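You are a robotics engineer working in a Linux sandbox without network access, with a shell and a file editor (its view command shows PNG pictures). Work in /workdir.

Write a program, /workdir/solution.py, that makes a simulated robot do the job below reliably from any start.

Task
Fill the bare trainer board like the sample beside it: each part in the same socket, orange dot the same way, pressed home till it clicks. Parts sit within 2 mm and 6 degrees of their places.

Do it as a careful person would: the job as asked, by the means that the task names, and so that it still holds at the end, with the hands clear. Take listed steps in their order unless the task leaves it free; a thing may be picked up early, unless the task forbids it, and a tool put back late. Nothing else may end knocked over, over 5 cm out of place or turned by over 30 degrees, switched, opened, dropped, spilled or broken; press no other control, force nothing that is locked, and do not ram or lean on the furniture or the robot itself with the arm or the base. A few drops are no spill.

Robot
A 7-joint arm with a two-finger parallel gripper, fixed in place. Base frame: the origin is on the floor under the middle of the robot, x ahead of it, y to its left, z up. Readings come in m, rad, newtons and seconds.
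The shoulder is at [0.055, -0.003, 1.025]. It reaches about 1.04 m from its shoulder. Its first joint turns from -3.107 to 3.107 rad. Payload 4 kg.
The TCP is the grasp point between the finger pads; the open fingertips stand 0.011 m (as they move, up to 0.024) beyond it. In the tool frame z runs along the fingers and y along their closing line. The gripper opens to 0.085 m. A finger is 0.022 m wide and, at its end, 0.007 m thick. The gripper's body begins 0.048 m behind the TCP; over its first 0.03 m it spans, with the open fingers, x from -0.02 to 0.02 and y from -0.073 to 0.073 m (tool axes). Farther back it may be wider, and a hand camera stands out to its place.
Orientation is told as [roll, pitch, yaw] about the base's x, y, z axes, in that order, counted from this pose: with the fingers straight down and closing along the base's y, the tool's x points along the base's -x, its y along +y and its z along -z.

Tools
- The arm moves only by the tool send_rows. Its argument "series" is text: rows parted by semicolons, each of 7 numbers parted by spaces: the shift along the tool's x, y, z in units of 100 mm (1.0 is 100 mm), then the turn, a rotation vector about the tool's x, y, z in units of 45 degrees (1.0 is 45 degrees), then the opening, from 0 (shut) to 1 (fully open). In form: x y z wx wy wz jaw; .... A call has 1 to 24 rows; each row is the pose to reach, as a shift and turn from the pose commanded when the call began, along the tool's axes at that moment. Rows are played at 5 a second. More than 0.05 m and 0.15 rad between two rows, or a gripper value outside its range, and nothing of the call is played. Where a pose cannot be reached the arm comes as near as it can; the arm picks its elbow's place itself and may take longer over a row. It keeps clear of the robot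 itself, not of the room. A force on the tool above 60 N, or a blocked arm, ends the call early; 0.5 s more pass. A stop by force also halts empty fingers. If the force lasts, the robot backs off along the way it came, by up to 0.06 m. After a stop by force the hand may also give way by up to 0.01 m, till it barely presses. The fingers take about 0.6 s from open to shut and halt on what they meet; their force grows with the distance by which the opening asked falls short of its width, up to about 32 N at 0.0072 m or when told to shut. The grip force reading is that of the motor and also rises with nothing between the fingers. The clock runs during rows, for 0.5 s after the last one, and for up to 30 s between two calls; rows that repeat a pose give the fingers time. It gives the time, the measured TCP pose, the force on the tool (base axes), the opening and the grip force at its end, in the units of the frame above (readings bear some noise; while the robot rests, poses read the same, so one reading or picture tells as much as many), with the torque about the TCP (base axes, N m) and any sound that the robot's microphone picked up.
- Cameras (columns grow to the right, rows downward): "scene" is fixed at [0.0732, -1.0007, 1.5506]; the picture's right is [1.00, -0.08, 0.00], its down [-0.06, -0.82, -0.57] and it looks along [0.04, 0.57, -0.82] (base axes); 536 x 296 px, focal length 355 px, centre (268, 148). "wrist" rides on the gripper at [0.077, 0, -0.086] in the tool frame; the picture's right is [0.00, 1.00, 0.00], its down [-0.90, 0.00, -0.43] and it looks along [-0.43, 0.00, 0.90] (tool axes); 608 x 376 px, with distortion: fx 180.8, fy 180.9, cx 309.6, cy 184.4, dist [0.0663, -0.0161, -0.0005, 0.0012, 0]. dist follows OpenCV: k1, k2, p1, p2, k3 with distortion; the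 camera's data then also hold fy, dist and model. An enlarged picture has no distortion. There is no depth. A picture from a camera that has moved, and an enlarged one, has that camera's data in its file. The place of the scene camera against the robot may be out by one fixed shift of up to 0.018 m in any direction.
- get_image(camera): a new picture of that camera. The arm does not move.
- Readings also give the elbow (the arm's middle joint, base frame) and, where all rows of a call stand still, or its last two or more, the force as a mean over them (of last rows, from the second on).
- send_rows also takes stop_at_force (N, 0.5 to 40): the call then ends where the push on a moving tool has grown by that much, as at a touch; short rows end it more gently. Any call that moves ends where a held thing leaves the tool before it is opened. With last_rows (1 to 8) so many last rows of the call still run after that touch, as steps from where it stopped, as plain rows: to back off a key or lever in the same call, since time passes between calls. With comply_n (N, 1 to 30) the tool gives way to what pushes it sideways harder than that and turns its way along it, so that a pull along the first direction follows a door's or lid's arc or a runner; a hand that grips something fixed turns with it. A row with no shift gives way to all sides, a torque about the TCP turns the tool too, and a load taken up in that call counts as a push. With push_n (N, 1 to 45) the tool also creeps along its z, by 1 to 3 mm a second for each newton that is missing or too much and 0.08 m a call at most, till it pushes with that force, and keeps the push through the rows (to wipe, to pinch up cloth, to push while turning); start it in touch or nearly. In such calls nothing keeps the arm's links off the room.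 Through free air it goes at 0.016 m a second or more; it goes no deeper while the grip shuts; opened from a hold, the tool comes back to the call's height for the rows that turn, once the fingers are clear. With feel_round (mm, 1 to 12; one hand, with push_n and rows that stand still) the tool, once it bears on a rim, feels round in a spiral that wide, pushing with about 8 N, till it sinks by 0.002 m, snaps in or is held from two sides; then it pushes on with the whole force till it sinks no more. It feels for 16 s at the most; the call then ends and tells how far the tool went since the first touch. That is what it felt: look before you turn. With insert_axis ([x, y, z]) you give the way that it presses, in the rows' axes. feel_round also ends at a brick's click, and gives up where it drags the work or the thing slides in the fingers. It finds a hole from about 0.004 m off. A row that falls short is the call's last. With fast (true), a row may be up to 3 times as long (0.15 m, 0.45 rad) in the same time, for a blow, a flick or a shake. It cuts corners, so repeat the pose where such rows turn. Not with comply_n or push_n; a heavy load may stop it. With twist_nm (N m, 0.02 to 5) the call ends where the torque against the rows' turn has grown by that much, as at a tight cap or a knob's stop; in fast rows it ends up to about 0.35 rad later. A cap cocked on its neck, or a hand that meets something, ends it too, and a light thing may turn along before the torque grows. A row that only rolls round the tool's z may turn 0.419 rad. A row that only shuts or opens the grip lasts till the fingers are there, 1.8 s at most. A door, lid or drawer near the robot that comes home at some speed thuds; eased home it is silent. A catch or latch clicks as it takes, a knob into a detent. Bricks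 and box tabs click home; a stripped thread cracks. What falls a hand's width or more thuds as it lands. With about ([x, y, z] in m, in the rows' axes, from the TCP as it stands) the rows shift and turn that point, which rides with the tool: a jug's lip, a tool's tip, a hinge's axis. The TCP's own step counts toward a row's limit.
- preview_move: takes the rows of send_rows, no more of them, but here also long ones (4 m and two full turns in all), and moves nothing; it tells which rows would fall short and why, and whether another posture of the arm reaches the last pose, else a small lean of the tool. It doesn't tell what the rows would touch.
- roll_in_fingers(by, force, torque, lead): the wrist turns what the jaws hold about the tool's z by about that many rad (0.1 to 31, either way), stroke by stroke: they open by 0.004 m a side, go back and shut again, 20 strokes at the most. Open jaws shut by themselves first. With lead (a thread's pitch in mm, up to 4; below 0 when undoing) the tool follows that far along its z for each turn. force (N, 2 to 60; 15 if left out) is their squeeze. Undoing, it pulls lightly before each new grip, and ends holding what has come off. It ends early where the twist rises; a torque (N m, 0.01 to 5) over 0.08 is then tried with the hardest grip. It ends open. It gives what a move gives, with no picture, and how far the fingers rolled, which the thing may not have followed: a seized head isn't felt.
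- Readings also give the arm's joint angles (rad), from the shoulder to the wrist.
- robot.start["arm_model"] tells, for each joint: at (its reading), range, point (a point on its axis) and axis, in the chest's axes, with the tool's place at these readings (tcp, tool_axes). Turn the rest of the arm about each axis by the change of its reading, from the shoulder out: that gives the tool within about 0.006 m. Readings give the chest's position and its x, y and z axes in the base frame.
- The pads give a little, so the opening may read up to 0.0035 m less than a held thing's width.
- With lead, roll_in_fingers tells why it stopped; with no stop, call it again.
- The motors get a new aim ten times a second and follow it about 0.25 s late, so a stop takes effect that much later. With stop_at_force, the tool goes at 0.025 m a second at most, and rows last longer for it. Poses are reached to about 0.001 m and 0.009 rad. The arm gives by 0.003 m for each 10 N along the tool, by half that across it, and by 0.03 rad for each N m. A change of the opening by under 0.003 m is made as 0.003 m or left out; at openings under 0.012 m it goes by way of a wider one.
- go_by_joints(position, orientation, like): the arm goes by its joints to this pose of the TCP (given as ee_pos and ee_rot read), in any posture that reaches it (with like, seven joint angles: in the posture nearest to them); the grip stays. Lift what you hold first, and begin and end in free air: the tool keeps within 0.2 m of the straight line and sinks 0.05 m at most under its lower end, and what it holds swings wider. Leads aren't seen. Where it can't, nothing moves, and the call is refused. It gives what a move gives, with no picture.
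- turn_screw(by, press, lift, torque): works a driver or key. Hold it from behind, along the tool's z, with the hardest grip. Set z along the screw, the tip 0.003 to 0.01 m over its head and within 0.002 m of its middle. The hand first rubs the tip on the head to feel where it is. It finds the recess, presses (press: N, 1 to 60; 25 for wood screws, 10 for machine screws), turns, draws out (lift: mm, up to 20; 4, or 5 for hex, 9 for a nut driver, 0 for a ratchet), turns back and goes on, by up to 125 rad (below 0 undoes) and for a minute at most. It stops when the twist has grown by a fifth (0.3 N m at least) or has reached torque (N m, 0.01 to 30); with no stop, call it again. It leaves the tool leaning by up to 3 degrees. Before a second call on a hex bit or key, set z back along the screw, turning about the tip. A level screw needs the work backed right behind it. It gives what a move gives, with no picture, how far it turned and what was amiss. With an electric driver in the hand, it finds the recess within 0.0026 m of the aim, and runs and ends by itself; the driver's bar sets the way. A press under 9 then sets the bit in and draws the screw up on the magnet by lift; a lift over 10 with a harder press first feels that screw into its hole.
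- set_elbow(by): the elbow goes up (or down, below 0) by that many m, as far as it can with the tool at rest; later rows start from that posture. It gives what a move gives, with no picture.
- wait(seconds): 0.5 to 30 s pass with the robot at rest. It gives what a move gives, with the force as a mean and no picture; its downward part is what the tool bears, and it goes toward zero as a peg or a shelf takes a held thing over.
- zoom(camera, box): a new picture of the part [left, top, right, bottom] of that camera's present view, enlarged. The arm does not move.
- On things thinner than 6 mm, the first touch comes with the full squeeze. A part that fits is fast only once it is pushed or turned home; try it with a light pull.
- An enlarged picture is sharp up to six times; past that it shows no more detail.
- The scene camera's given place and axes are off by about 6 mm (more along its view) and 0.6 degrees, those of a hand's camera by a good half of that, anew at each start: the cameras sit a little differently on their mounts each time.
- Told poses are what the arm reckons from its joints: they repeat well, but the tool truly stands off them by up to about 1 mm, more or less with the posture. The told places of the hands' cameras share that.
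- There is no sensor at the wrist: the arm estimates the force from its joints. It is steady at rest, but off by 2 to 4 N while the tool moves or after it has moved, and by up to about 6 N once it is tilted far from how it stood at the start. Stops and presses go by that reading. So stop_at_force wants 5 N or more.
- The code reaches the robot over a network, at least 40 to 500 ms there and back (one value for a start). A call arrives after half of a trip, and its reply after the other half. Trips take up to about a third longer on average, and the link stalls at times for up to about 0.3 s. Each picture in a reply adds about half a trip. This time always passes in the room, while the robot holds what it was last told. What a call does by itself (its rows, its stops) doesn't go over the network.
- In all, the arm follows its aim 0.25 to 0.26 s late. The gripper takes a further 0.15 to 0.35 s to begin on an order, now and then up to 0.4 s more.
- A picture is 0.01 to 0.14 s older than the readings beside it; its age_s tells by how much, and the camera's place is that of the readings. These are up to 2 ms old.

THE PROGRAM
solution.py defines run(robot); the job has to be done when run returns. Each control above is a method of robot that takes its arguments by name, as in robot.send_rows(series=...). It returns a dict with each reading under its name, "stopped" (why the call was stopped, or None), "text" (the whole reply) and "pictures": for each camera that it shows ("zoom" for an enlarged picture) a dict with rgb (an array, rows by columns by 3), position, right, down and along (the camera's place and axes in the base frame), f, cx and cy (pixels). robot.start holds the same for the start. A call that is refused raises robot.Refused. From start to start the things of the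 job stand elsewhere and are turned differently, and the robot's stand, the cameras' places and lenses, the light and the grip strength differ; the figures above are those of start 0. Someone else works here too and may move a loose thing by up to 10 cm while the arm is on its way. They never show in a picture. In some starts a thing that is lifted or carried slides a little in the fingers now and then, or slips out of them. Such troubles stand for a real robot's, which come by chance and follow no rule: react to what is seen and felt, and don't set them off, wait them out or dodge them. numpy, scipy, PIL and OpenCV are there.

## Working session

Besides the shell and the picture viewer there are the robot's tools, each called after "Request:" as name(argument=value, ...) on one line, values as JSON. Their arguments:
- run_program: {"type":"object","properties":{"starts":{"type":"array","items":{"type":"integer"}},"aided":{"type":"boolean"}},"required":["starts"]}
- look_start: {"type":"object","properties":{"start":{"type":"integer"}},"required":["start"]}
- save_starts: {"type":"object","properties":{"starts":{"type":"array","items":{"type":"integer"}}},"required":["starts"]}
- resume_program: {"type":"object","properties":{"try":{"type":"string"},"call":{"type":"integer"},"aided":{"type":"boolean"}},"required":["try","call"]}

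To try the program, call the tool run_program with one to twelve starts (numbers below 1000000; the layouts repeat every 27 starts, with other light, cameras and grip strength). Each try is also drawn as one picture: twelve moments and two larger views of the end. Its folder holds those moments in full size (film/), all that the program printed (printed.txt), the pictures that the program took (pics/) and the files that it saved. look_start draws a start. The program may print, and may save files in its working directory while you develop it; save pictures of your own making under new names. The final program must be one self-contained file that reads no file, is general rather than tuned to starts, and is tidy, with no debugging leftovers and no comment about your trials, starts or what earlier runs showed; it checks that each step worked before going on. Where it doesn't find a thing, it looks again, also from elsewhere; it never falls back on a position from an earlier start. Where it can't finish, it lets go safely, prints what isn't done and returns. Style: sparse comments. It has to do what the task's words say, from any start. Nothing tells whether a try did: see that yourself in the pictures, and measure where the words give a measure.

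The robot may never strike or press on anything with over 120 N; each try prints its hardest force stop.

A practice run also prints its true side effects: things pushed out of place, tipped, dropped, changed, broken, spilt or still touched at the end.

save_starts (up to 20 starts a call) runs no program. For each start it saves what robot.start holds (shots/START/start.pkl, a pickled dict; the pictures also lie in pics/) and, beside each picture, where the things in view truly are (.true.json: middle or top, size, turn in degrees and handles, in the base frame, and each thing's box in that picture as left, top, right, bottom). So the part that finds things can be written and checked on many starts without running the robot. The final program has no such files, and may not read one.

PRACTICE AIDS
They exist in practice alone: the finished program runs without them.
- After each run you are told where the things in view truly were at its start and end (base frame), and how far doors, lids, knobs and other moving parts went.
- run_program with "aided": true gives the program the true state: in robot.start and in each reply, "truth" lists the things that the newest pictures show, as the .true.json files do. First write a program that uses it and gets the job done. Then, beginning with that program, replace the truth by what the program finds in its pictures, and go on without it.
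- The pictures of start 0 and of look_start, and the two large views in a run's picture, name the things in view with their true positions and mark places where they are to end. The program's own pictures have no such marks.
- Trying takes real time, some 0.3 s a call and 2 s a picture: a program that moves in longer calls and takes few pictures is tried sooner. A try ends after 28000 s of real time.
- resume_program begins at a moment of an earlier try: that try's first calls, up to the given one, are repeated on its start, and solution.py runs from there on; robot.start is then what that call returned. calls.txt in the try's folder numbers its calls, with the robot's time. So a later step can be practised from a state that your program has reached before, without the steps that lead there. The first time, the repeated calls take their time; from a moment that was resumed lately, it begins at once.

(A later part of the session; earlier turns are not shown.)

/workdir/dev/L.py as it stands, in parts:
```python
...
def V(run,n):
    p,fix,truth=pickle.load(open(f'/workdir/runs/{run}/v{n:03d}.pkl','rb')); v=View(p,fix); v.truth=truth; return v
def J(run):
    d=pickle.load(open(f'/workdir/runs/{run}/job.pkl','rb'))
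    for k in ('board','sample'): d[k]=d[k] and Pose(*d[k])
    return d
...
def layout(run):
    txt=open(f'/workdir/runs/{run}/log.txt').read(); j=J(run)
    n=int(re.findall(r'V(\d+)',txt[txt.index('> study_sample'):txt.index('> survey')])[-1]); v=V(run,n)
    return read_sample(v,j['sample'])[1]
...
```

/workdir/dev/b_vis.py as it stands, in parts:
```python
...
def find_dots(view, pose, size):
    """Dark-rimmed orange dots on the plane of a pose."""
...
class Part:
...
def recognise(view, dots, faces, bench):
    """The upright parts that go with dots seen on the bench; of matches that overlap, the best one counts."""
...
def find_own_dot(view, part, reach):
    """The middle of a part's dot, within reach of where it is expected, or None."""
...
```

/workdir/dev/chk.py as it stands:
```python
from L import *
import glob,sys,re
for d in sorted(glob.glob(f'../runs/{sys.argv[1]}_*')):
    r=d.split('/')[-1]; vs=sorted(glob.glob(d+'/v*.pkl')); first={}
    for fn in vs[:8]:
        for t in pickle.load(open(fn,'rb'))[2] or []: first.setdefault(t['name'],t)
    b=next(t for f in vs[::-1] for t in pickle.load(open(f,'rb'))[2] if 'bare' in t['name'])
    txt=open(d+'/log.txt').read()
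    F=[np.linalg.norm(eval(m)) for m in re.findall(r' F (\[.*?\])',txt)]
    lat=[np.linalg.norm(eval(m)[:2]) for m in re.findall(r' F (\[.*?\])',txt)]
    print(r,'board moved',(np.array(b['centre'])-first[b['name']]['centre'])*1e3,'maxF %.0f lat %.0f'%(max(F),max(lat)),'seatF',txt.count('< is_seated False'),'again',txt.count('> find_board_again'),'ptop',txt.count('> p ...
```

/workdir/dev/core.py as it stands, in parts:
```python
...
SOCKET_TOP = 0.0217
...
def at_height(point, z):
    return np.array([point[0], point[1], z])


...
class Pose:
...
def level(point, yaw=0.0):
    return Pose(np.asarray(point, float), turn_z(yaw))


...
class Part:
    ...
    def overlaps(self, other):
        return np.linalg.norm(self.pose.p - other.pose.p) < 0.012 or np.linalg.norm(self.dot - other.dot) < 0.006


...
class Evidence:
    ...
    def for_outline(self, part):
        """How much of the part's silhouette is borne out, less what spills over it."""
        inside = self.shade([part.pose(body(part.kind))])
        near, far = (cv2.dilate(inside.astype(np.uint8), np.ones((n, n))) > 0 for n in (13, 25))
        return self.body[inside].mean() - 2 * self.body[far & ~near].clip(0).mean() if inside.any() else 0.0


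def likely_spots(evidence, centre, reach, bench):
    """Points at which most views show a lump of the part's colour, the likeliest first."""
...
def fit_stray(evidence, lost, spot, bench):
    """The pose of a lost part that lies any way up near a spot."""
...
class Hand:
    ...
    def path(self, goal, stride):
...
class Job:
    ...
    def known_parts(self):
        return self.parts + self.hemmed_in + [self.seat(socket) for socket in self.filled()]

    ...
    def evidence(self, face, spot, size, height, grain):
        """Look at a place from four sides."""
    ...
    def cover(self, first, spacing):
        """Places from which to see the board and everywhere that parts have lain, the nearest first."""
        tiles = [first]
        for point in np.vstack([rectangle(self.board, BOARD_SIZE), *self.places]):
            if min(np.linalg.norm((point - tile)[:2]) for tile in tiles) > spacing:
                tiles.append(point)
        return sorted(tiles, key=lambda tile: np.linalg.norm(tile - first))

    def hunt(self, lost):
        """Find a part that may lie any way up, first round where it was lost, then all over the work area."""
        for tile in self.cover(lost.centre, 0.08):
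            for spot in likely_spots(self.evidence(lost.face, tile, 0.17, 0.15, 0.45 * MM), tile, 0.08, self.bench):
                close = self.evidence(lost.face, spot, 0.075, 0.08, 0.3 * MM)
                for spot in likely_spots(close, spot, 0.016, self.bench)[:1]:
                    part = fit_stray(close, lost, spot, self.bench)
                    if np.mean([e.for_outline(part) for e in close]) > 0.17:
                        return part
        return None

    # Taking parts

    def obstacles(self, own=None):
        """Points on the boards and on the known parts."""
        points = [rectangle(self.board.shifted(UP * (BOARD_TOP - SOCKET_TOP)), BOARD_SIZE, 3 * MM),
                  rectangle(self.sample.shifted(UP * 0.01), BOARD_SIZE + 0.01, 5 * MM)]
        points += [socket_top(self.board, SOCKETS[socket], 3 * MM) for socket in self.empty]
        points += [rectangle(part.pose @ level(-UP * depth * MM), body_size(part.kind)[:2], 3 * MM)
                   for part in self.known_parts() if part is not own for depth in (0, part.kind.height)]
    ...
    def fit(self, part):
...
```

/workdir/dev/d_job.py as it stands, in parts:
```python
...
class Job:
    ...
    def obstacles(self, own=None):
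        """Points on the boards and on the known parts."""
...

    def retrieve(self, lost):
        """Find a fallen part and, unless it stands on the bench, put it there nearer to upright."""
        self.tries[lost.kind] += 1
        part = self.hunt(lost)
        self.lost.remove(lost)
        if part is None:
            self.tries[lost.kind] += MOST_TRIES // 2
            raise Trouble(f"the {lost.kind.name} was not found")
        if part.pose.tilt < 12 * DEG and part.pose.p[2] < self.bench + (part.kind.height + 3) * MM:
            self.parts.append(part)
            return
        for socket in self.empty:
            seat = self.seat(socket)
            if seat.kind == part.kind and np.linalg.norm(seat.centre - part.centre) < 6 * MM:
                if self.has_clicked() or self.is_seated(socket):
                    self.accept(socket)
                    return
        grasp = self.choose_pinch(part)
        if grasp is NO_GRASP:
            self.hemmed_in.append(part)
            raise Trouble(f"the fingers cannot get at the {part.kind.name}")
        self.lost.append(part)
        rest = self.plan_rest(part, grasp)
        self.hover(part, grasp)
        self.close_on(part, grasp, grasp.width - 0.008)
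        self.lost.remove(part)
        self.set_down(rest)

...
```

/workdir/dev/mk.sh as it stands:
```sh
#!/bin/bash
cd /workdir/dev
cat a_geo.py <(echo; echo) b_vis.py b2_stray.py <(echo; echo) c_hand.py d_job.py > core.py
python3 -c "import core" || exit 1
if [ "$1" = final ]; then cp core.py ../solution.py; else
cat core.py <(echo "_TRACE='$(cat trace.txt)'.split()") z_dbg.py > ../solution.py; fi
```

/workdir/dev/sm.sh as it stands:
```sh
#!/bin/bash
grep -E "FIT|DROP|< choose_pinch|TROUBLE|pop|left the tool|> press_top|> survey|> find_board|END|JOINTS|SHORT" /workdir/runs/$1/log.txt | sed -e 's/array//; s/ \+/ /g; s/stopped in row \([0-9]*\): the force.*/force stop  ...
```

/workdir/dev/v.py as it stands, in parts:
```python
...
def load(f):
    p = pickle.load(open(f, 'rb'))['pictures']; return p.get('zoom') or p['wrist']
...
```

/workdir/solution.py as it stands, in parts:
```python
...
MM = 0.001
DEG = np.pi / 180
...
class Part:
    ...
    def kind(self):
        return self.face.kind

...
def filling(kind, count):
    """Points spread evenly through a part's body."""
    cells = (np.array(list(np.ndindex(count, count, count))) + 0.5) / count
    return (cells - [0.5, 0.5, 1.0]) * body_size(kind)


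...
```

```bash
cd /workdir/dev; python3 -W ignore chk.py 032; ./sm.sh 032_start303; ./sm.sh 032_start137; cat z_dbg.py
```

```text
032_start137 board moved [0. 0. 0.] maxF 23 lat 7 seatF 0 again 0 ptop 0 regrasp 0 [] ['clicks 10']
032_start166 board moved [0. 0. 0.] maxF 28 lat 10 seatF 0 again 0 ptop 0 regrasp 0 [] ['clicks 10']
032_start207 board moved [0. 0. 0.] maxF 27 lat 10 seatF 0 again 0 ptop 0 regrasp 0 ['the switch block has moved'] ['clicks 10']
032_start220 board moved [0. 0. 0.] maxF 26 lat 10 seatF 0 again 0 ptop 0 regrasp 0 [] ['clicks 10']
032_start224 board moved [0. 0. 0.] maxF 25 lat 10 seatF 0 again 0 ptop 0 regrasp 0 [] ['clicks 10']
032_start237 board moved [0. 0. 0.] maxF 24 lat 10 seatF 0 again 0 ptop 0 regrasp 0 [] ['clicks 10']
032_start276 board moved [0. 0. 0.] maxF 24 lat 9 seatF 0 again 0 ptop 0 regrasp 0 [] ['clicks 10']
032_start284 board moved [0. 0. 0.] maxF 25 lat 10 seatF 0 again 0 ptop 0 regrasp 0 [] ['clicks 10']
032_start303 board moved [0. 0. 0.] maxF 25 lat 8 seatF 0 again 0 ptop 0 regrasp 2 ['the arm was stopped: the part slipped out'] ['clicks 10']
032_start77 board moved [0. 0. 0.] maxF 25 lat 9 seatF 0 again 0 ptop 0 regrasp 0 [] ['clicks 10']
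 39.3 > survey call 32
 326.7 ** send_rows 242 None stopped in row 16: the held thing left the tool; the commanded pose is now the measured one [-0.3, -1.9, 0.9] 0.0
 326.7 TROUBLE the arm was stopped: the part slipped out
 365.2 FIT oscil@P([ 185.9 -495.1 772.7] y-47.2 t17.7) score 0.31 onboard [146.3 37.8 -12.9] ('err', ([0.2, 0.1, 0.9]), 'true tilt', 0, 'yaw', 129.0)
 365.2 < choose_pinch G(c1.1 q(1, -1) open32.0 heldP([-1.5 0.4 16. ] y-180.0 t162.3))
 432.6 FIT oscil@P([ 183.6 -492.7 772.3] y-146.6 t17.2) score 0.32 onboard [144.1 41.5 -13.3] ('err', ([1. , 0.8, 0.5]), 'true tilt', 0, 'yaw', 35.0)
 432.6 < choose_pinch G(c1.1 q(1, 1) open31.9 heldP([-1.4 -0.4 15.9] y0.0 t162.8))
 504.7 FIT oscil@P([ 185.1 -490.8 771.8] y36.4 t10.8) score 0.30 onboard [145.1 43.2 -13.9] ('err', ([ 1. , 0.5, -0.1]), 'true tilt', 0, 'yaw', -146.0)
 639.3 END real 894 s, cpu 64, calls 447 clicks 10
 37.8 > survey call 32
 379.7 > survey call 291
 451.7 END real 741 s, cpu 75, calls 348 clicks 10


import pickle, time, os, sys, traceback
np.set_printoptions(precision=1, suppress=True, linewidth=200)
_CAP = 1200
_LOG = open('log.txt', 'w'); _S = {'t': 0.0, 'n': 0, 'd': 0, 'truth': None}
def log(*a): print('%6.1f' % _S['t'], '  ' * _S['d'], *a, file=_LOG, flush=True)
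def _fmt(x):
    if isinstance(x, Pose): return 'P(%s y%.1f t%.1f)' % (x.p * 1e3, wrap(x.yaw) / DEG, x.tilt / DEG)
    if isinstance(x, Part): return '%s@%s' % (x.kind.name[:5], _fmt(x.pose))
    if isinstance(x, Grasp): return 'G(c%.1f q%s open%s s%s held%s)' % (x.cost, x.way, x.opening and round(x.opening * 1e3, 1), x.socket, x.held and _fmt(x.held))
    if isinstance(x, View): return 'V%d' % getattr(x, 'n', -1)
    if isinstance(x, np.ndarray): return str(x * 1e3) if x.size < 7 else 'arr%s' % (x.shape,)
    if isinstance(x, (list, tuple)): return '[' + ', '.join(_fmt(y) for y in x) + ']'
    if isinstance(x, (float, np.floating)): return '%.4g' % x
    return str(x)[:60]
def _wrap(cls, name):
    f = getattr(cls, name)
    def g(self, *a, **k):
        log('>', name, *[_fmt(x) for x in a], 'call', _S['n']); _S['d'] += 1
        try: r = f(self, *a, **k)
        except Exception as e:
            _S['d'] -= 1; log('!', name, repr(e)); raise
        _S['d'] -= 1
        if r is not None: log('<', name, _fmt(r))
        return r
    setattr(cls, name, g)
for _n in dir(Job):
    if _n in _TRACE: _wrap(Job, _n)
class _Robot:
    def __init__(self, r): self.r = r; self.start = r.start; self.Refused = r.Refused
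    def __getattr__(self, name):
        def g(**k):
            rep = getattr(self.r, name)(**k); _S['n'] += 1; _S['t'] = rep.get('time', _S['t'])
            if rep.get('truth'): _S['truth'] = rep['truth']
            if 'joint angles' in rep: _S['q'] = rep['joint angles']
            if _S['n'] > _CAP: raise KeyError('cap')
            if name in ('set_elbow', 'go_by_joints'): log('ELBOW' if name == 'set_elbow' else 'JOINTS', _S.get('q0'), '->', rep['joint angles'], np.array(rep['ee_pos']) * 1e3, _S.get('p0'))
            _S['q0'] = _S.get('q'); _S['p0'] = np.array(rep.get('ee_pos', [0, 0, 0])) * 1e3
            if rep.get('heard') or rep.get('stopped'): log('**', name, _S['n'], rep.get('heard'), rep.get('stopped'), rep.get('ft_force'), rep.get('finger_gap'))
            if 'ft_force' in rep and np.linalg.norm(rep['ft_force']) > 4.5: log('F', rep['ft_force'], np.array(rep['ee_pos']) * 1e3, rep['finger_gap'], rep['grasp_force'])
            if name == 'send_rows' and 'short' in rep['text']: log('SHORT', rep['joint angles'], rep['text'].split('\n')[9][:300])
            return rep
        return g
_look = Hand.look; _views = [0]
def _look2(self, *a, **k):
    _S['truth'] = None
    v = _look(self, *a, **k); _views[0] += 1; v.n = _views[0]
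    pickle.dump((v.pictures, self.fix.copy(), _S['truth']), open('v%03d.pkl' % v.n, 'wb'))
    near = ''; _S['recent'] = _S.get('recent', [])[-3:] + [_S['truth']]
    if _S['truth']:
        t = min(_S['truth'], key=lambda t: np.linalg.norm(np.array(t['centre']) - v.tool([0, 0, 0.02])))
        if np.linalg.norm(np.array(t['centre']) - v.tool([0, 0, 0.02])) < 0.02: near = '%s in tool %s yaw %.0f tilt %s' % (t['name'][:10], v.tool.inverse()(t['centre']) * 1e3, wrap(t['yaw'] * DEG + np.pi - v.tool.yaw) / DEG, t['tilt'])
    log('V%d' % v.n, len(v.pictures), 'tool', _fmt(v.tool), near)
    return v
Hand.look = _look2
_run = run
import builtins; print = builtins.print
def run(robot):
    t0 = time.time(); _init = Job.__init__
    def init(self, r): _init(self, r); _S['job'] = self
    Job.__init__ = init
    global print
    _pr = print
    def _quiet(*a, **k):
        if a and a[0] == 'Trying again:': log('TROUBLE', *a[1:]); _S['tr'] = _S.get('tr', 0) + 1
        else: _pr(*a, **k)
    print = _quiet
    try: _run(_Robot(robot))
    except Exception: traceback.print_exc(limit=-3, file=sys.stdout); log(traceback.format_exc())
    j = _S['job']; pickle.dump(dict(bench=j.bench, fix=j.hand.fix, board=j.board and (j.board.p, j.board.R), sample=j.sample and (j.sample.p, j.sample.R)), open('job.pkl', 'wb'))
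    log('END real %.0f s, cpu %.0f, calls %d clicks %d' % (time.time() - t0, time.process_time(), _S['n'], j.hand.latched))
_fs = fit_stray
def fit_stray(ev, lost, spot, bench):
    part = _fs(ev, lost, spot, bench); j = _S['job']; face = lost.face
    ts = [t for v in _S['recent'] for t in v or [] if face.kind.name.split()[0] in t['name'] and 'dead' not in t['name']]
    t = min(ts, key=lambda t: np.linalg.norm(np.array(t['centre']) - part.centre)) if ts else None
    log('FIT', _fmt(part), 'score %.2f' % np.mean([e.for_outline(part) for e in ev]), 'onboard', j.board.inverse()(part.centre) * 1e3, t and ('err', (part.centre - t['centre']) * 1e3, 'true tilt', t['tilt'], 'yaw', t['yaw']))
    pickle.dump(dict(views=[e.view.n for e in ev], centre=ev[0].plan.pose.p, kind=face.kind.name, pose=(part.pose.p, part.pose.R), truth=t, empty=list(j.empty), fixtures=j.fixtures, lost=(lost.pose.p, lost.pose.R), spot=spot, board=(j.board.p, j.board.R), parts=[(p.kind.name, p.pose.p, p.pose.R) for p in j.parts]), open('fit%03d.pkl' % ev[0].view.n, 'wb'))
    return part
_lg = Job.let_go
def _let_go(self, w):
    log('letgo joints', np.round(_S.get('q'), 2).tolist(), 'tool', _fmt(self.hand.measured)); return _lg(self, w)
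Job.let_go = _let_go
```

```bash
cd /workdir/dev; python3 - <<'E'
s=open('d_job.py').read()
old='''        if part.pose.tilt < 12 * DEG and part.pose.p[2] < self.bench + (part.kind.height + 3) * MM:
            self.parts.append(part)
'''
new='''        if self.stands(part):
            self.parts.append(part)
'''
assert old in s
s=s.replace(old,new)
old='''    def retrieve(self, lost):
'''
new='''    def stands(self, part):
        """Whether a part is on its pins on the bench; it can lean a little only where something props it up."""
        things = cKDTree(np.vstack([self.obstacles(), self.fixtures])[:, :2])
        propped = things.query(part.pose(filling(part.kind, 7))[:, :2])[0].min() < 6 * MM
        low = part.pose.p[2] < self.bench + (part.kind.height + 3) * MM
        return low and part.pose.tilt < (12 if propped else 25) * DEG

    def retrieve(self, lost):
'''
s=s.replace(old,new)
open('d_job.py','w').write(s)
E
cat x5.py; ./mk.sh; (echo "_SEED=5; _PDROP=0.25"; cat x5.py) >> ../solution.py
```

```text
_dropped = set()
_approach = Job.approach
def _drop(self, socket):
    hand = self.hand
    if 'rng' not in _S: _S['rng'] = np.random.default_rng(int(abs(self.board.p[0]) * 1e6) % 1000 + _SEED)
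    rng = _S['rng']
    if socket in _dropped or rng.random() > _PDROP:
        _dropped.add(socket); return _approach(self, socket)
    _dropped.add(socket)
    poses = hand.path(self.goal(socket).shifted(UP * (CARRY + PIN - SOCKET_TOP)), 0.02)
    n = max(2, int(len(poses) * rng.uniform(0.3, 0.95)))
    tilt = rng.choice([0, 0, 0, 45]) * DEG if hand.reaches(poses[n - 1]) and hand.pose.tilt > 175 * DEG else 0
    if n > 8: hand.go(poses[n - 8], stride=0.02)
    end = poses[min(n + 2, len(poses) - 1)]
    if tilt:
        end = Pose(end.p, end.R @ turn([0, tilt, 0])); hand.go(end, stride=0.02)
    poses = hand.path(end, 0.015)[:22] + [end] * (4 if tilt else 0)
    lines = []
    for k, pose in enumerate(poses):
        step = hand.pose.inverse() @ pose
        lines.append(" ".join("%.5f" % x for x in [*step.p * 10, *Rotation.from_matrix(step.R).as_rotvec() / (45 * DEG), 0 if k < len(poses) - (3 if tilt else 6) else (hand.gap + 0.005) / FULL_OPENING]))
    hand.take(self.robot.send_rows(series="; ".join(lines))); hand.pose = hand.measured
    self.robot.wait(seconds=0.5)
    hand.loaded = False; hand.slipped_at = hand.pose
    hand.go(Pose(hand.pose.p + UP * 0.01, upright(hand.pose.yaw)), 0.0)
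    log('DROP', self.held.kind.name, 'lean', tilt / DEG)
    raise Trouble("forced drop")
Job.approach = _drop
```

Request:
run_program(starts=[77,205,284,235], aided=true)

```text
start 77: the program ran to its end; ended at 1320 s after 904 calls; force stops 0; side effects: none; picture: runs/033_start77/film.png
truly, at the start (base frame, m): white ceramic chip middle [0.318, -0.424, 0.766], turned -118.0 degrees; purple boot chip middle [0.298, -0.548, 0.766], turned 104.0 degrees; black carrier chip middle [0.222, -0.564, 0.766], turned 97.0 degrees; battery module middle [0.206, -0.399, 0.767], turned 96.0 degrees; lamp bar middle [0.24, -0.648, 0.767], turned 36.0 degrees; clock oscillator middle [0.147, -0.359, 0.767], turned 92.0 degrees; switch block middle [0.207, -0.445, 0.767], turned 161.0 degrees; tape relay middle [0.257, -0.463, 0.767], turned 96.0 degrees; digit display middle [0.2, -0.604, 0.767], turned -172.0 degrees; digit display middle [0.34, -0.375, 0.767], turned -100.0 degrees; bare trainer board middle [0.09, -0.485, 0.771], turned 180.0 degrees; debug probe middle [0.396, -0.628, 0.764], turned 180.0 degrees; flux brush middle [0.09, -0.619, 0.766], turned 180.0 degrees; green debug wire middle [0.478, -0.69, 0.785]; cream debug wire middle [0.481, -0.686, 0.782]
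truly, at the end (base frame, m): white ceramic chip middle [0.142, -0.509, 0.784], turned -180.0 degrees; purple boot chip middle [0.107, -0.515, 0.784], turned 180.0 degrees; black carrier chip middle [0.072, -0.517, 0.784], turned 180.0 degrees; battery module middle [0.038, -0.525, 0.785], turned -180.0 degrees; lamp bar middle [0.038, -0.487, 0.785], turned -180.0 degrees; clock oscillator middle [0.146, -0.449, 0.785], turned 180.0 degrees; switch block middle [0.119, -0.449, 0.785], turned 180.0 degrees; tape relay middle [0.092, -0.449, 0.785], turned 180.0 degrees; digit display middle [0.064, -0.449, 0.785], turned 180.0 degrees; digit display middle [0.036, -0.449, 0.785], turned 180.0 degrees; bare trainer board middle [0.09, -0.485, 0.771], turned -180.0 degrees; flux brush middle [0.09, -0.619, 0.766], turned 180.0 degrees; finished sample board middle [-0.084, -0.473, 0.776], turned 179.0 degrees; dead logic chip middle [-0.02, -0.645, 0.768], turned 175.0 degrees; scrap tray middle [-0.04, -0.645, 0.77], turned 180.0 degrees; red power plug middle [0.305, -0.73, 0.764], turned 180.0 degrees
Done: all parts are in place and have clicked home.

start 205: the program ran to its end; ended at 1998 s after 1209 calls; force stops 0; side effects: none; picture: runs/033_start205/film.png
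truly, at the start (base frame, m): white ceramic chip middle [0.177, -0.476, 0.766], turned -66.0 degrees; purple boot chip middle [0.247, -0.733, 0.766], turned -115.0 degrees; black carrier chip middle [0.321, -0.445, 0.766], turned -30.0 degrees; battery module middle [0.181, -0.636, 0.767], turned 156.0 degrees; lamp bar middle [0.101, -0.617, 0.767], turned -49.0 degrees; clock oscillator middle [0.235, -0.491, 0.767], turned 152.0 degrees; switch block middle [0.177, -0.517, 0.767], turned -92.0 degrees; tape relay middle [0.214, -0.561, 0.767], turned 48.0 degrees; digit display middle [0.1, -0.566, 0.767], turned 15.0 degrees; digit display middle [0.255, -0.528, 0.767], turned -112.0 degrees; finished sample board middle [-0.205, -0.537, 0.776], turned 179.0 degrees; bare trainer board middle [-0.01, -0.535, 0.771], turned 180.0 degrees; flux brush middle [-0.01, -0.669, 0.766], turned 180.0 degrees; dead logic chip middle [-0.12, -0.695, 0.768], turned 175.0 degrees; dead logic chip middle [-0.14, -0.697, 0.768], turned -179.0 degrees; scrap tray middle [-0.14, -0.695, 0.77], turned 180.0 degrees
truly, at the end (base frame, m): white ceramic chip middle [0.042, -0.559, 0.784], turned 180.0 degrees; purple boot chip middle [0.007, -0.565, 0.784], turned -179.0 degrees; black carrier chip middle [-0.028, -0.567, 0.784], turned 180.0 degrees; battery module middle [-0.062, -0.575, 0.785], turned 180.0 degrees; lamp bar middle [-0.062, -0.537, 0.785], turned 180.0 degrees; clock oscillator middle [0.18, -0.489, 0.767], turned -125.0 degrees; switch block middle [0.112, -0.489, 0.767], turned 38.0 degrees; tape relay middle [-0.008, -0.499, 0.785], turned 180.0 degrees; digit display middle [-0.064, -0.499, 0.785], turned -180.0 degrees; digit display middle [0.131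, -0.551, 0.767], turned -156.0 degrees; bare trainer board middle [-0.01, -0.535, 0.771], turned 180.0 degrees; flux brush middle [-0.01, -0.669, 0.766], turned 180.0 degrees; debug probe middle [0.296, -0.678, 0.764], turned 180.0 degrees; red power plug middle [0.205, -0.78, 0.764], turned 180.0 degrees; two-core power lead middle [0.155, -0.842, 0.763]; scrap tray middle [-0.14, -0.695, 0.77], turned 180.0 degrees
Not done: not in place: digit display, switch block, oscillator

start 284: the program ran to its end; ended at 1258 s after 735 calls; force stops 0; side effects: none; picture: runs/033_start284/film.png
truly, at the start (base frame, m): white ceramic chip middle [0.171, -0.475, 0.766], turned 30.0 degrees; purple boot chip middle [0.242, -0.473, 0.766], turned 51.0 degrees; black carrier chip middle [0.167, -0.585, 0.766], turned 80.0 degrees; battery module middle [0.256, -0.523, 0.767], turned 39.0 degrees; lamp bar middle [0.145, -0.686, 0.767], turned 82.0 degrees; clock oscillator middle [0.255, -0.394, 0.767], turned -64.0 degrees; switch block middle [0.362, -0.548, 0.767], turned -68.0 degrees; tape relay middle [0.14, -0.387, 0.767], turned -28.0 degrees; digit display middle [0.251, -0.578, 0.767], turned 108.0 degrees; digit display middle [0.321, -0.557, 0.767], turned 165.0 degrees; debug probe middle [0.346, -0.628, 0.764], turned 180.0 degrees
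truly, at the end (base frame, m): white ceramic chip middle [0.092, -0.509, 0.784], turned -180.0 degrees; purple boot chip middle [0.057, -0.515, 0.784], turned -180.0 degrees; black carrier chip middle [0.022, -0.517, 0.784], turned -180.0 degrees; battery module middle [-0.012, -0.525, 0.785], turned 180.0 degrees; lamp bar middle [-0.012, -0.487, 0.785], turned -180.0 degrees; clock oscillator middle [0.096, -0.449, 0.785], turned -180.0 degrees; switch block middle [0.069, -0.449, 0.785], turned -180.0 degrees; tape relay middle [0.042, -0.449, 0.785], turned -180.0 degrees; digit display middle [0.014, -0.449, 0.785], turned -179.0 degrees; digit display middle [-0.014, -0.449, 0.785], turned -180.0 degrees; bare trainer board middle [0.04, -0.485, 0.771], turned -180.0 degrees; finished sample board middle [-0.133, -0.465, 0.776], turned 174.0 degrees; flux brush middle [0.04, -0.62, 0.766], turned 179.0 degrees; dead logic chip middle [-0.07, -0.645, 0.768], turned 175.0 degrees; dead logic chip middle [-0.09, -0.647, 0.768], turned -179.0 degrees; scrap tray middle [-0.09, -0.645, 0.77], turned 180.0 degrees
Done: all parts are in place and have clicked home.

start 235: the program ran to its end; ended at 912 s after 564 calls; force stops 0; side effects: none; picture: runs/033_start235/film.png
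truly, at the start (base frame, m): white ceramic chip middle [0.241, -0.576, 0.766], turned -99.0 degrees; purple boot chip middle [0.315, -0.407, 0.766], turned 84.0 degrees; black carrier chip middle [0.184, -0.691, 0.766], turned -7.0 degrees; battery module middle [0.121, -0.504, 0.767], turned 38.0 degrees; lamp bar middle [0.146, -0.638, 0.767], turned 111.0 degrees; clock oscillator middle [0.157, -0.573, 0.767], turned 28.0 degrees; switch block middle [0.051, -0.58, 0.767], turned 27.0 degrees; tape relay middle [0.206, -0.481, 0.767], turned 118.0 degrees; digit display middle [0.328, -0.492, 0.767], turned -169.0 degrees; digit display middle [0.265, -0.491, 0.767], turned -159.0 degrees; finished sample board middle [-0.191, -0.457, 0.776], turned 180.0 degrees; bare trainer board middle [-0.01, -0.485, 0.771], turned 180.0 degrees; flux brush middle [-0.01, -0.619, 0.766], turned -180.0 degrees; dead logic chip middle [-0.12, -0.645, 0.768], turned 175.0 degrees; dead logic chip middle [-0.14, -0.647, 0.768], turned -179.0 degrees; scrap tray middle [-0.14, -0.645, 0.77], turned 180.0 degrees
truly, at the end (base frame, m): white ceramic chip middle [0.042, -0.509, 0.784], turned 180.0 degrees; purple boot chip middle [0.007, -0.515, 0.784], turned 180.0 degrees; black carrier chip middle [-0.028, -0.517, 0.784], turned 180.0 degrees; battery module middle [-0.062, -0.525, 0.785], turned 179.0 degrees; lamp bar middle [-0.062, -0.487, 0.785], turned 179.0 degrees; clock oscillator middle [0.046, -0.449, 0.785], turned 180.0 degrees; switch block middle [0.019, -0.449, 0.785], turned 180.0 degrees; tape relay middle [-0.008, -0.449, 0.785], turned 180.0 degrees; digit display middle [-0.064, -0.449, 0.785], turned 179.0 degrees; digit display middle [-0.036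, -0.449, 0.785], turned 179.0 degrees; bare trainer board middle [-0.01, -0.485, 0.771], turned 180.0 degrees; flux brush middle [-0.01, -0.619, 0.766], turned -180.0 degrees; finished sample board middle [-0.191, -0.457, 0.776], turned 180.0 degrees; scrap tray middle [-0.14, -0.645, 0.77], turned 180.0 degrees; glass dish middle [-0.24, -0.66, 0.772], turned 180.0 degrees; adapter board middle [-0.18, -0.73, 0.765], turned -172.0 degrees
Done: all parts are in place and have clicked home.
```

```bash
cd /workdir/dev; for s in 205 77 284; do echo == $s; ./sm.sh 033_start$s 150 | grep -v "forced drop" | grep -v choose_pinch; done
```

```text
== 205
 37.9 > survey call 31
 121.1 DROP lamp bar lean 0.0
 157.0 FIT lamp @P([ -24.9 -554.9 794.5] y29.3 t1.4) score 0.64 onboard [-16.8 -20.2 7.9] ('err', ([0.1, 0.9, 1.5]), 'true tilt', 0, 'yaw', -150.0)
 257.4 DROP digit display lean 0.0
 319.9 FIT digit@P([ 110.4 -533.2 766.5] y-155.3 t91.6) score 0.53 onboard [123.1 1.2 -14.9] ('err', ([3. , 1.8, 0.6]), 'true tilt', 90, 'yaw', -162.0
 393.4 FIT digit@P([ 278.4 -587.7 766.6] y-129.0 t88.9) score 0.61 onboard [289.6 -51.2 -15.1] ('err', ([1.5, 2.2, 0.5]), 'true tilt', 90, 'yaw', 49.0
 411.4 TROUBLE the fingers did not close on the digit display
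 454.9 FIT digit@P([ 317.8 -534.1 766.4] y-127.3 t90.1) score 0.61 onboard [328.9 2.5 -15.2] ('err', ([1.9, 1.9, 0.4]), 'true tilt', 90, 'yaw', 48.0)
 527.1 FIT digit@P([ 285.5 -583.7 760.2] y47.6 t178.1) score 0.68 onboard [293.5 -51. -16.4] ('err', ([ 1.4, 0.4, -1.8]), 'true tilt', 180, 'yaw', -13
 608.1 FIT digit@P([ 277.3 -588.3 769.7] y-33.2 t92.6) score 0.53 onboard [288.7 -51.9 -11.6] ('err', ([-0.5, -0.4, 0.9]), 'true tilt', 90, 'yaw', -51
 679.9 FIT digit@P([ 288.7 -572.2 773. ] y135.0 t4.9) score 0.61 onboard [296.4 -39.6 -13.5] ('err', ([1.3, 0.8, 1. ]), 'true tilt', 0, 'yaw', -48.0)
 818.1 DROP switch block lean 0.0
 956.9 FIT switc@P([ 114.3 -489. 769.9] y41.0 t0.8) score 0.74 onboard [122.5 46.1 -16.7] ('err', ([ 0.2, 1. , -2.1]), 'true tilt', 180, 'yaw', 39.0)
 981.3 DROP oscillator lean 0.0
1080.2 FIT oscil@P([ 150.5 -499.6 765.5] y-18.6 t102.0) score 0.21 onboard [163.4 34. -15. ] ('err', ([ 1.1, -0.1, -0.5]), 'true tilt', 180, 'yaw', -1
1157.5 FIT oscil@P([ 176.6 -494.4 766.3] y-122.3 t90.2) score 0.22 onboard [187.5 45.1 -15.2] ('err', ([ 0.3, -1.1, 0.4]), 'true tilt', 90, 'yaw', -12
1226.7 FIT oscil@P([ 180.4 -488. 771.5] y56.1 t3.8) score 0.15 onboard [188.9 47. -15. ] ('err', ([ 0.7, 0.8, -0.5]), 'true tilt', 0, 'yaw', -125.0)
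1269.2 FIT oscil@P([ 180.2 -487.5 772.4] y56.4 t4.9) score 0.16 onboard [188.6 47.3 -14.1] ('err', ([0.4, 1.1, 0.4]), 'true tilt', 0, 'yaw', -125.0)
1500.6 TROUBLE the oscillator was not found
1525.2 DROP purple chip lean 0.0
1565.3 FIT purpl@P([ 149.1 -666.8 770.5] y35.9 t11.6) score 0.77 onboard [ 158.3 -131.1 -15.3] ('err', ([0.8, 0.7, 0.3]), 'true tilt', 0, 'yaw', -145.
1608.2 TROUBLE the switch block is no longer where it was
1648.4 FIT switc@P([ 112.6 -488.4 769.9] y-139.4 t1.8) score 0.75 onboard [120.9 46.1 -16.6] ('err', ([ 0.4, 0.5, -2.1]), 'true tilt', 180, 'yaw', 38.
1691.2 TROUBLE the switch block is no longer where it was
1731.1 FIT switc@P([ 112.5 -488.4 770.1] y40.0 t1.5) score 0.74 onboard [120.7 46.3 -16.5] ('err', ([ 0.4, 0.5, -1.9]), 'true tilt', 180, 'yaw', 38.0)
1740.8 TROUBLE the switch block is no longer where it was
1804.2 DROP digit display lean 0.0
1839.9 FIT digit@P([ 39. -554.5 784.5] y179.9 t140.6) score 0.04 onboard [ 50.6 -19.7 6.8] ('err', ([-80.8, -18.4, 22.3]), 'true tilt', 90, 'yaw', -44
1884.2 FIT digit@P([ 117.6 -537.5 766.2] y-156.2 t97.3) score 0.55 onboard [130.6 -0.8 -14.7] ('err', ([-0.8, 0.5, 0.8]), 'true tilt', 90, 'yaw', -44.
1958.4 FIT digit@P([ 125. -554. 767.3] y-148.3 t114.6) score 0.66 onboard [137.3 -17.1 -12.2] ('err', ([2. , 1.2, 2.3]), 'true tilt', 0, 'yaw', 28.0)
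1987.4 TROUBLE 'cap'
1988.5 TROUBLE 'cap'
1989.6 TROUBLE 'cap'
1990.8 TROUBLE 'cap'
1991.9 TROUBLE 'cap'
1993.0 TROUBLE 'cap'
1995.0 TROUBLE 'cap'
1996.5 TROUBLE 'cap'
1998.0 TROUBLE 'cap'
1998.0 END real 2934 s, cpu 145, calls 1209 clicks 7
== 77
 36.0 > survey call 31
 107.7 DROP switch block lean 0.0
 144.2 FIT switc@P([ 190.7 -442.7 772.2] y-4.5 t1.0) score 0.58 onboard [ 99. 42.8 -14.5] ('err', ([-0.3, 0.2, 0.2]), 'true tilt', 0, 'yaw', 176.0)
 208.9 DROP digit display lean 0.0
 243.2 FIT digit@P([ 137.2 -532. 786.7] y61.6 t100.8) score 0.72 onboard [ 48.2 -42.7 5.9] ('err', ([ 1.5, 2.4, -0.4]), 'true tilt', 90, 'yaw', 10.0)
 309.6 FIT digit@P([ 301.1 -488.4 770.3] y67.6 t1.0) score 0.68 onboard [209.7 -2.9 -16.5] ('err', ([ 0.1, 0.7, -1.7]), 'true tilt', 180, 'yaw', 66.0)
 369.0 DROP lamp bar lean 0.0
 406.3 FIT lamp @P([ 173.3 -592.4 772. ] y-95.3 t5.1) score 0.32 onboard [ 81.6 -106.9 -14.8] ('err', ([ 0.9, 0.7, -0. ]), 'true tilt', 0, 'yaw', 85.0
 432.6 DROP white chip lean 45.0
 467.0 FIT white@P([ 218.3 -514.4 770.5] y-1.8 t9.7) score 0.44 onboard [127.5 -28.8 -15.4] ('err', ([0. , 0.6, 0.3]), 'true tilt', 0, 'yaw', 178.0)
 706.3 > survey call 489
 902.7 FIT digit@P([ 138.9 -502.4 788.5] y48.1 t62.9) score 0.13 onboard [ 47.3 -21.3 4.5] ('err', ([102.6, -57.9, 1.2]), 'true tilt', 0, 'yaw', 180.0
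1004.4 FIT digit@P([ 138.1 -511.4 783.6] y-130.9 t114.3) score 0.13 onboard [ 47.1 -21.3 3.9] ('err', ([102.5, -57.9, 0.7]), 'true tilt', 0, 'yaw', 18
1082.0 FIT digit@P([ 139.2 -502.3 788. ] y48.9 t65.3) score 0.11 onboard [ 47.6 -21.2 4.2] ('err', ([103. , -57.8, 0.9]), 'true tilt', 0, 'yaw', 180.0
1123.1 FIT digit@P([ 301.6 -488.6 760.2] y68.7 t179.6) score 0.69 onboard [210.1 -2.4 -16.5] ('err', ([ 0.5, 0.5, -1.8]), 'true tilt', 180, 'yaw', 66.
1202.0 FIT digit@P([ 306.6 -493.8 769.7] y-100.0 t90.5) score 0.53 onboard [218.1 -3.6 -12. ] ('err', ([-0.5, -0.7, 0.8]), 'true tilt', 90, 'yaw', -43
1278.2 FIT digit@P([ 309.7 -487.6 772.9] y139.1 t1.4) score 0.60 onboard [218.4 -1.6 -13.8] ('err', ([0.8, 0.3, 0.9]), 'true tilt', 0, 'yaw', -43.0)
1320.1 END real 2027 s, cpu 171, calls 904 clicks 10
== 284
 39.7 > survey call 31
 163.0 TROUBLE the lamp bar has moved
 266.8 DROP black chip lean 45.0
 306.1 FIT black@P([ 66.7 -591.2 761.8] y-15.7 t162.3) score 0.58 onboard [ 23.4 -105.3 -15.6] ('err', ([ 1.5, -0.9, -0.1]), 'true tilt', 180, 'yaw', 
 393.6 FIT black@P([ 150. -588.5 775.3] y24.7 t90.3) score 0.35 onboard [ 111.3 -100.6 -6.2] ('err', ([-0.6, -0.9, -0.7]), 'true tilt', 90, 'yaw', -61
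 469.6 FIT black@P([ 172.1 -581.8 770.2] y141.1 t0.9) score 0.78 onboard [129.9 -96.6 -15.5] ('err', ([ 0. , 0.2, -0.1]), 'true tilt', 0, 'yaw', -39.0
 503.6 DROP battery module lean 45.0
 544.5 FIT batte@P([ 142.4 -618.7 769. ] y-171.0 t88.6) score 0.76 onboard [ 95.2 -134.2 -12.5] ('err', ([ 1.4, 0.5, -0.1]), 'true tilt', 90, 'yaw', -
 624.4 FIT batte@P([ 176.2 -512.9 772.1] y34.0 t6.2) score 0.88 onboard [133.8 -27.5 -14.4] ('err', ([0.7, 0.3, 0.1]), 'true tilt', 0, 'yaw', -148.0)
 650.8 DROP oscillator lean 0.0
 688.0 FIT oscil@P([ 168.8 -424.3 772. ] y48.9 t9.9) score 0.27 onboard [127.5 60. -14.4] ('err', ([ 1. , -0.2, 0.1]), 'true tilt', 0, 'yaw', -127.0)
 719.9 DROP purple chip lean 45.0
 764.7 FIT purpl@P([ 146.8 -519.1 759.7] y-27.5 t179.7) score 0.78 onboard [105. -33.8 -17.5] ('err', ([ 0.9, -0.1, -2. ]), 'true tilt', 180, 'yaw', -
 842.7 FIT purpl@P([ 222.6 -476.1 768.7] y38.9 t90.0) score 0.58 onboard [184.2 11.6 -12.8] ('err', ([-1.1, -1.4, -0.3]), 'true tilt', 90, 'yaw', -141
 915.5 FIT purpl@P([ 265.3 -445.4 770.6] y46.7 t8.3) score 0.76 onboard [224.2 39.8 -15.1] ('err', ([0.8, 0. , 0.4]), 'true tilt', 0, 'yaw', -134.0)
 982.8 DROP switch block lean 0.0
1020.2 FIT switc@P([ 198.9 -491.5 772.1] y54.2 t1.9) score 0.75 onboard [157.1 -6.3 -14.4] ('err', ([0.9, 0.4, 0.1]), 'true tilt', 0, 'yaw', -126.0)
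1257.9 END real 1796 s, cpu 108, calls 735 clicks 10
```

```bash
cd /workdir/dev; sed -n 75,136p b2_stray.py; cat > t39.py <<'E'
from L import *
import glob,os,sys
from multiprocessing import Pool
def one(run):
    out=[]
    fs=sorted(glob.glob(f'/workdir/runs/{run}/fit*.pkl'))
    if not fs: return out
    try: lay=layout(run); j=J(run)
    except Exception: return out
    bench=j['board'].p[2]-SOCKET_TOP
    for f in fs:
        d=pickle.load(open(f,'rb')); t=d['truth']
        if t is None: continue
        face=[p.face for p in lay if p.kind.name==d['kind']][0]
        part=Part(face,Pose(*d['pose']))
        if np.linalg.norm(part.centre-t['centre'])>0.012: continue
        seen=[]
        for n in d['views']:
            v=V(run,n)
            seen+=[p for p in recognise(v,find_dots(v,level(at_height(d['centre'],bench+0.0125)),0.08),[face],bench) if np.linalg.norm(p.centre-part.centre)<0.03]
        sp=np.ptp([p.pose.p for p in seen],axis=0).max()*1e3 if seen else -1
        out.append((t['tilt'],round((t['centre'][2]-bench)*1e3),round(part.pose.tilt/DEG),len(seen),round(sp,1),d['kind'][:5],run))
    return out
if __name__=='__main__':
    runs=[os.path.basename(r) for pre in sys.argv[1:] for r in sorted(glob.glob(f'/workdir/runs/{pre}_*'))]
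    with Pool(2) as P: R=sum(P.map(one,runs),[])
    for r in sorted(R):
        if r[3] or r[0]<30 or r[2]<30: print(*r)
    print(len(R))
E
OMP_NUM_THREADS=1 timeout 570 python3 t39.py 018 032 033
```

```text
        sight = self.view.camera.p - part.dot
        facing = part.pose.R[:, 2] @ sight / np.linalg.norm(sight)
        return np.clip(3 * facing - 0.3, 0, 1) * self.at(self.dot, part.dot[None, None])[0, 0]

    def for_outline(self, part):
        """How much of the part's silhouette is borne out, less what spills over it."""
        inside = self.shade([part.pose(body(part.kind))])
        near, far = (cv2.dilate(inside.astype(np.uint8), np.ones((n, n))) > 0 for n in (13, 25))
        return self.body[inside].mean() - 2 * self.body[far & ~near].clip(0).mean() if inside.any() else 0.0


def likely_spots(evidence, centre, reach, bench):
    """Points at which most views show a lump of the part's colour, the likeliest first."""
    span = np.arange(-reach, reach, 2 * MM)
    grid = np.stack(np.meshgrid(centre[0] + span, centre[1] + span, bench + np.arange(5, 42, 3) * MM), -1)
    grid = grid.reshape(len(span), -1, 3)
    votes = np.sort([e.at(e.plan.blur(e.body, 3 * MM), grid) for e in evidence], axis=0)[:-1].mean(0).ravel()
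    grid, spots = grid.reshape(-1, 3), []
    while votes.max() > 0.3 and len(spots) < 3:
        spots.append(grid[votes.argmax()])
        votes[np.linalg.norm((grid - spots[-1])[:, :2], axis=1) < 0.025] = 0.0
    return spots


def fit_stray(evidence, lost, spot, bench):
    """The pose of a lost part that lies any way up near a spot."""
    face, kind, random = lost.face, lost.kind, np.random.default_rng(0)
    to_top = level(UP * body_size(kind)[2] / 2)
    corners = to_top(body(kind))

    def merit(pose, with_dot):
        total = np.mean([e.for_body(pose(corners)) for e in evidence])
        total -= 20 * max(0.0, bench - pose(corners)[:, 2].min()) / MM
        if with_dot:
            total += 40 * np.mean([e.for_dot(Part(face, pose @ to_top)) for e in evidence])
        return total

    def climb(pose, stride, steps, with_dot=False):
        best = merit(pose, with_dot)
        for scale in np.geomspace(stride, stride / 5, steps):
            step = random.normal(size=6) * (random.random(6) < 0.5) * scale
            trial = Pose(pose.p + step[:3], cv2.Rodrigues(step[3:] / 0.012)[0] @ pose.R)
            value = merit(trial, with_dot)
            if value >= best:
                best, pose = value, trial
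        return best, pose

    starts = [Pose(spot, turn_z(yaw * DEG) @ turn([pitch * DEG, 0, 0]) @ turn([0, roll * DEG, 0]))
              for yaw in range(0, 180, 30) for pitch in (0, -40, 40, 90) for roll in (0, 90)]
    rough = sorted((climb(pose, 4 * MM, 60) for pose in starts), key=lambda fit: -fit[0])[:5]
    box = max((climb(pose, 2 * MM, 250) for _, pose in rough), key=lambda fit: fit[0])[1]
    twins = [Pose(box.p, box.R @ turn_z(flip) @ turn([0, roll * DEG, 0]))
             for flip in (0, np.pi) for roll in range(0, 360, 90)]

    def credit(fit):
        """A top that faces up must show its dot; one that faces sideways likely does so as it was left."""
        part = Part(face, fit[1] @ to_top)
        if part.pose.tilt < 45 * DEG:
            return fit[0] + (20 if any(find_own_dot(e.view, part, 4 * MM) is not None for e in evidence) else -60)
        return fit[0] + 15 * part.pose.R[:2, 2] @ lost.pose.R[:2, 2]

    return Part(face, max((climb(pose, 1.2 * MM, 250, True) for pose in twins), key=credit)[1] @ to_top)
0 6 0 4 1.3 white 018_start40
0 6 1 4 1.2 black 033_start284
0 6 2 4 0.8 black 018_start5
0 6 3 4 0.3 purpl 018_start5
0 6 4 4 0.7 digit 018_start3
0 6 5 4 0.6 purpl 018_start36
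0 6 8 4 0.2 black 018_start7
0 6 8 4 0.6 purpl 018_start38
0 6 8 4 1.0 purpl 033_start284
0 6 10 0 -1 white 033_start77
0 6 11 4 0.3 white 018_start7
0 6 12 4 0.4 purpl 033_start205
0 6 13 4 0.6 white 018_start36
0 6 15 4 1.0 oscil 018_start3
0 7 0 4 0.4 relay 018_start38
0 7 1 4 0.4 digit 033_start77
0 7 1 4 0.5 switc 033_start77
0 7 1 4 1.4 batte 018_start40
0 7 2 4 1.0 switc 033_start284
0 7 4 4 0.3 lamp  018_start7
0 7 4 4 0.3 oscil 033_start205
0 7 5 4 0.6 lamp  033_start77
0 7 5 4 0.6 oscil 033_start205
0 7 5 4 0.7 digit 033_start205
0 7 5 4 1.7 switc 018_start40
0 7 6 4 0.2 switc 018_start7
0 7 6 4 0.9 batte 033_start284
0 7 8 4 1.5 oscil 033_start235
0 7 9 4 1.3 switc 033_start235
0 7 10 4 1.0 oscil 033_start284
0 7 19 4 1.0 digit 033_start235
0 7 115 4 0.5 digit 033_start205
0 8 11 4 1.2 oscil 032_start303
0 8 17 4 1.2 oscil 032_start303
0 8 18 4 1.4 oscil 032_start303
0 23 2 0 -1 batte 018_start5
0 23 7 0 -1 switc 018_start40
0 28 1 0 -1 lamp  033_start205
0 28 2 0 -1 batte 018_start38
0 36 4 0 -1 purpl 018_start7
12 25 7 2 16.8 purpl 018_start5
180 7 1 0 -1 digit 033_start77
180 7 1 0 -1 switc 033_start205
180 7 2 0 -1 switc 033_start205
180 7 2 0 -1 switc 033_start205
81
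```

```bash
cd /workdir/dev; cat > t40.py <<'E'
from L import *
import glob,os,sys
R=[]
for run in [os.path.basename(r) for pre in sys.argv[1:] for r in sorted(glob.glob(f'/workdir/runs/{pre}_*'))]:
    fs=sorted(glob.glob(f'/workdir/runs/{run}/fit*.pkl'))
    if not fs: continue
    lay=layout(run)
    for f in fs:
        d=pickle.load(open(f,'rb')); t=d['truth']
        if t is None: continue
        face=[p.face for p in lay if p.kind.name==d['kind']][0]
        part=Part(face,Pose(*d['pose']))
        if np.linalg.norm(part.centre-t['centre'])>0.012 or part.pose.tilt>45*DEG: continue
        c=[find_own_dot(V(run,n),part,4*MM) is not None for n in d['views']]
        R.append((t['tilt'],sum(c),d['kind'][:5]))
from collections import Counter
print(sorted(Counter(r[:2] for r in R).items())); print([r for r in R if r[1]<3])
E
timeout 500 python3 t40.py 018 032 033
```

```text
[((0, 1), 2), ((0, 2), 3), ((0, 3), 2), ((0, 4), 32), ((12, 4), 1), ((180, 1), 4)]
[(0, 2, 'oscil'), (0, 2, 'white'), (0, 1, 'oscil'), (0, 1, 'oscil'), (180, 1, 'switc'), (180, 1, 'switc'), (180, 1, 'switc'), (0, 2, 'digit'), (180, 1, 'digit')]
```

```bash
cd /workdir/dev; python3 - <<'E'
s=open('d_job.py').read()
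old=s[s.index('    def stands(self, part)'):s.index('    def retrieve(self, lost)')]
s=s.replace(old,'')
s=s.replace('''        if self.stands(part):
''','''        if part.pose.tilt < 12 * DEG and part.pose.p[2] < self.bench + (part.kind.height + 3) * MM:
''')
old=s[s.index('    def hunt(self, lost)'):s.index('    # Taking parts')]
new='''    def standing(self, face, evidence):
        """A part not yet known, of which most views agree that it stands on the bench face up."""
        plan = evidence[0].plan
        plane = level(at_height(plan.pose.p, self.bench + face.kind.height * MM))
        seen = [part for e in evidence
                for part in recognise(e.view, find_dots(e.view, plane, 2 * plan.half * plan.step), [face], self.bench)
                if not any(part.overlaps(known) for known in self.known_parts())]
        return next((part for part in seen
                     if sum(np.linalg.norm(part.pose.p - other.pose.p) < 2.5 * MM for other in seen) > 2), None)

    def examine(self, lost, spot):
        """The lost part, if a close look bears out that it lies at this spot."""
        close = self.evidence(lost.face, spot, 0.075, 0.08, 0.3 * MM)
        fits = (fit_stray(close, lost, near, self.bench) for near in likely_spots(close, spot, 0.016, self.bench)[:1])
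        return self.standing(lost.face, close) or next(
            (part for part in fits if np.mean([e.for_outline(part) for e in close]) > 0.17), None)

    def hunt(self, lost):
        """Find a part that may lie any way up, first round where it was lost, then all over the work area."""
        for tile in self.cover(lost.centre, 0.08):
            wide = self.evidence(lost.face, tile, 0.17, 0.15, 0.45 * MM)
            part = self.standing(lost.face, wide)
            for spot in likely_spots(wide, tile, 0.08, self.bench):
                part = part or self.examine(lost, spot)
            if part:
                return part
        return None

'''
s=s.replace(old,new)
open('d_job.py','w').write(s)
s=open('b2_stray.py').read()
old='''            return fit[0] + (20 if any(find_own_dot(e.view, part, 4 * MM) is not None for e in evidence) else -60)
'''
new='''            sightings = sum(find_own_dot(e.view, part, 4 * MM) is not None for e in evidence)
            return fit[0] + (20 if sightings > 1 else -60)
'''
assert old in s
s=s.replace(old,new)
open('b2_stray.py','w').write(s)
s=open('z_dbg.py').read()
s=s.replace('_CAP = 1200','_CAP = 1800')
open('z_dbg.py','w').write(s)
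E
echo "$(cat trace.txt) standing" > trace.txt; sed -i 's/FIT|DROP/FIT|< standing|DROP/' sm.sh; ./mk.sh; awk 'length>120' core.py; (echo "_SEED=5; _PDROP=0.25"; cat x5.py) >> ../solution.py
```

```text
(no output)
```

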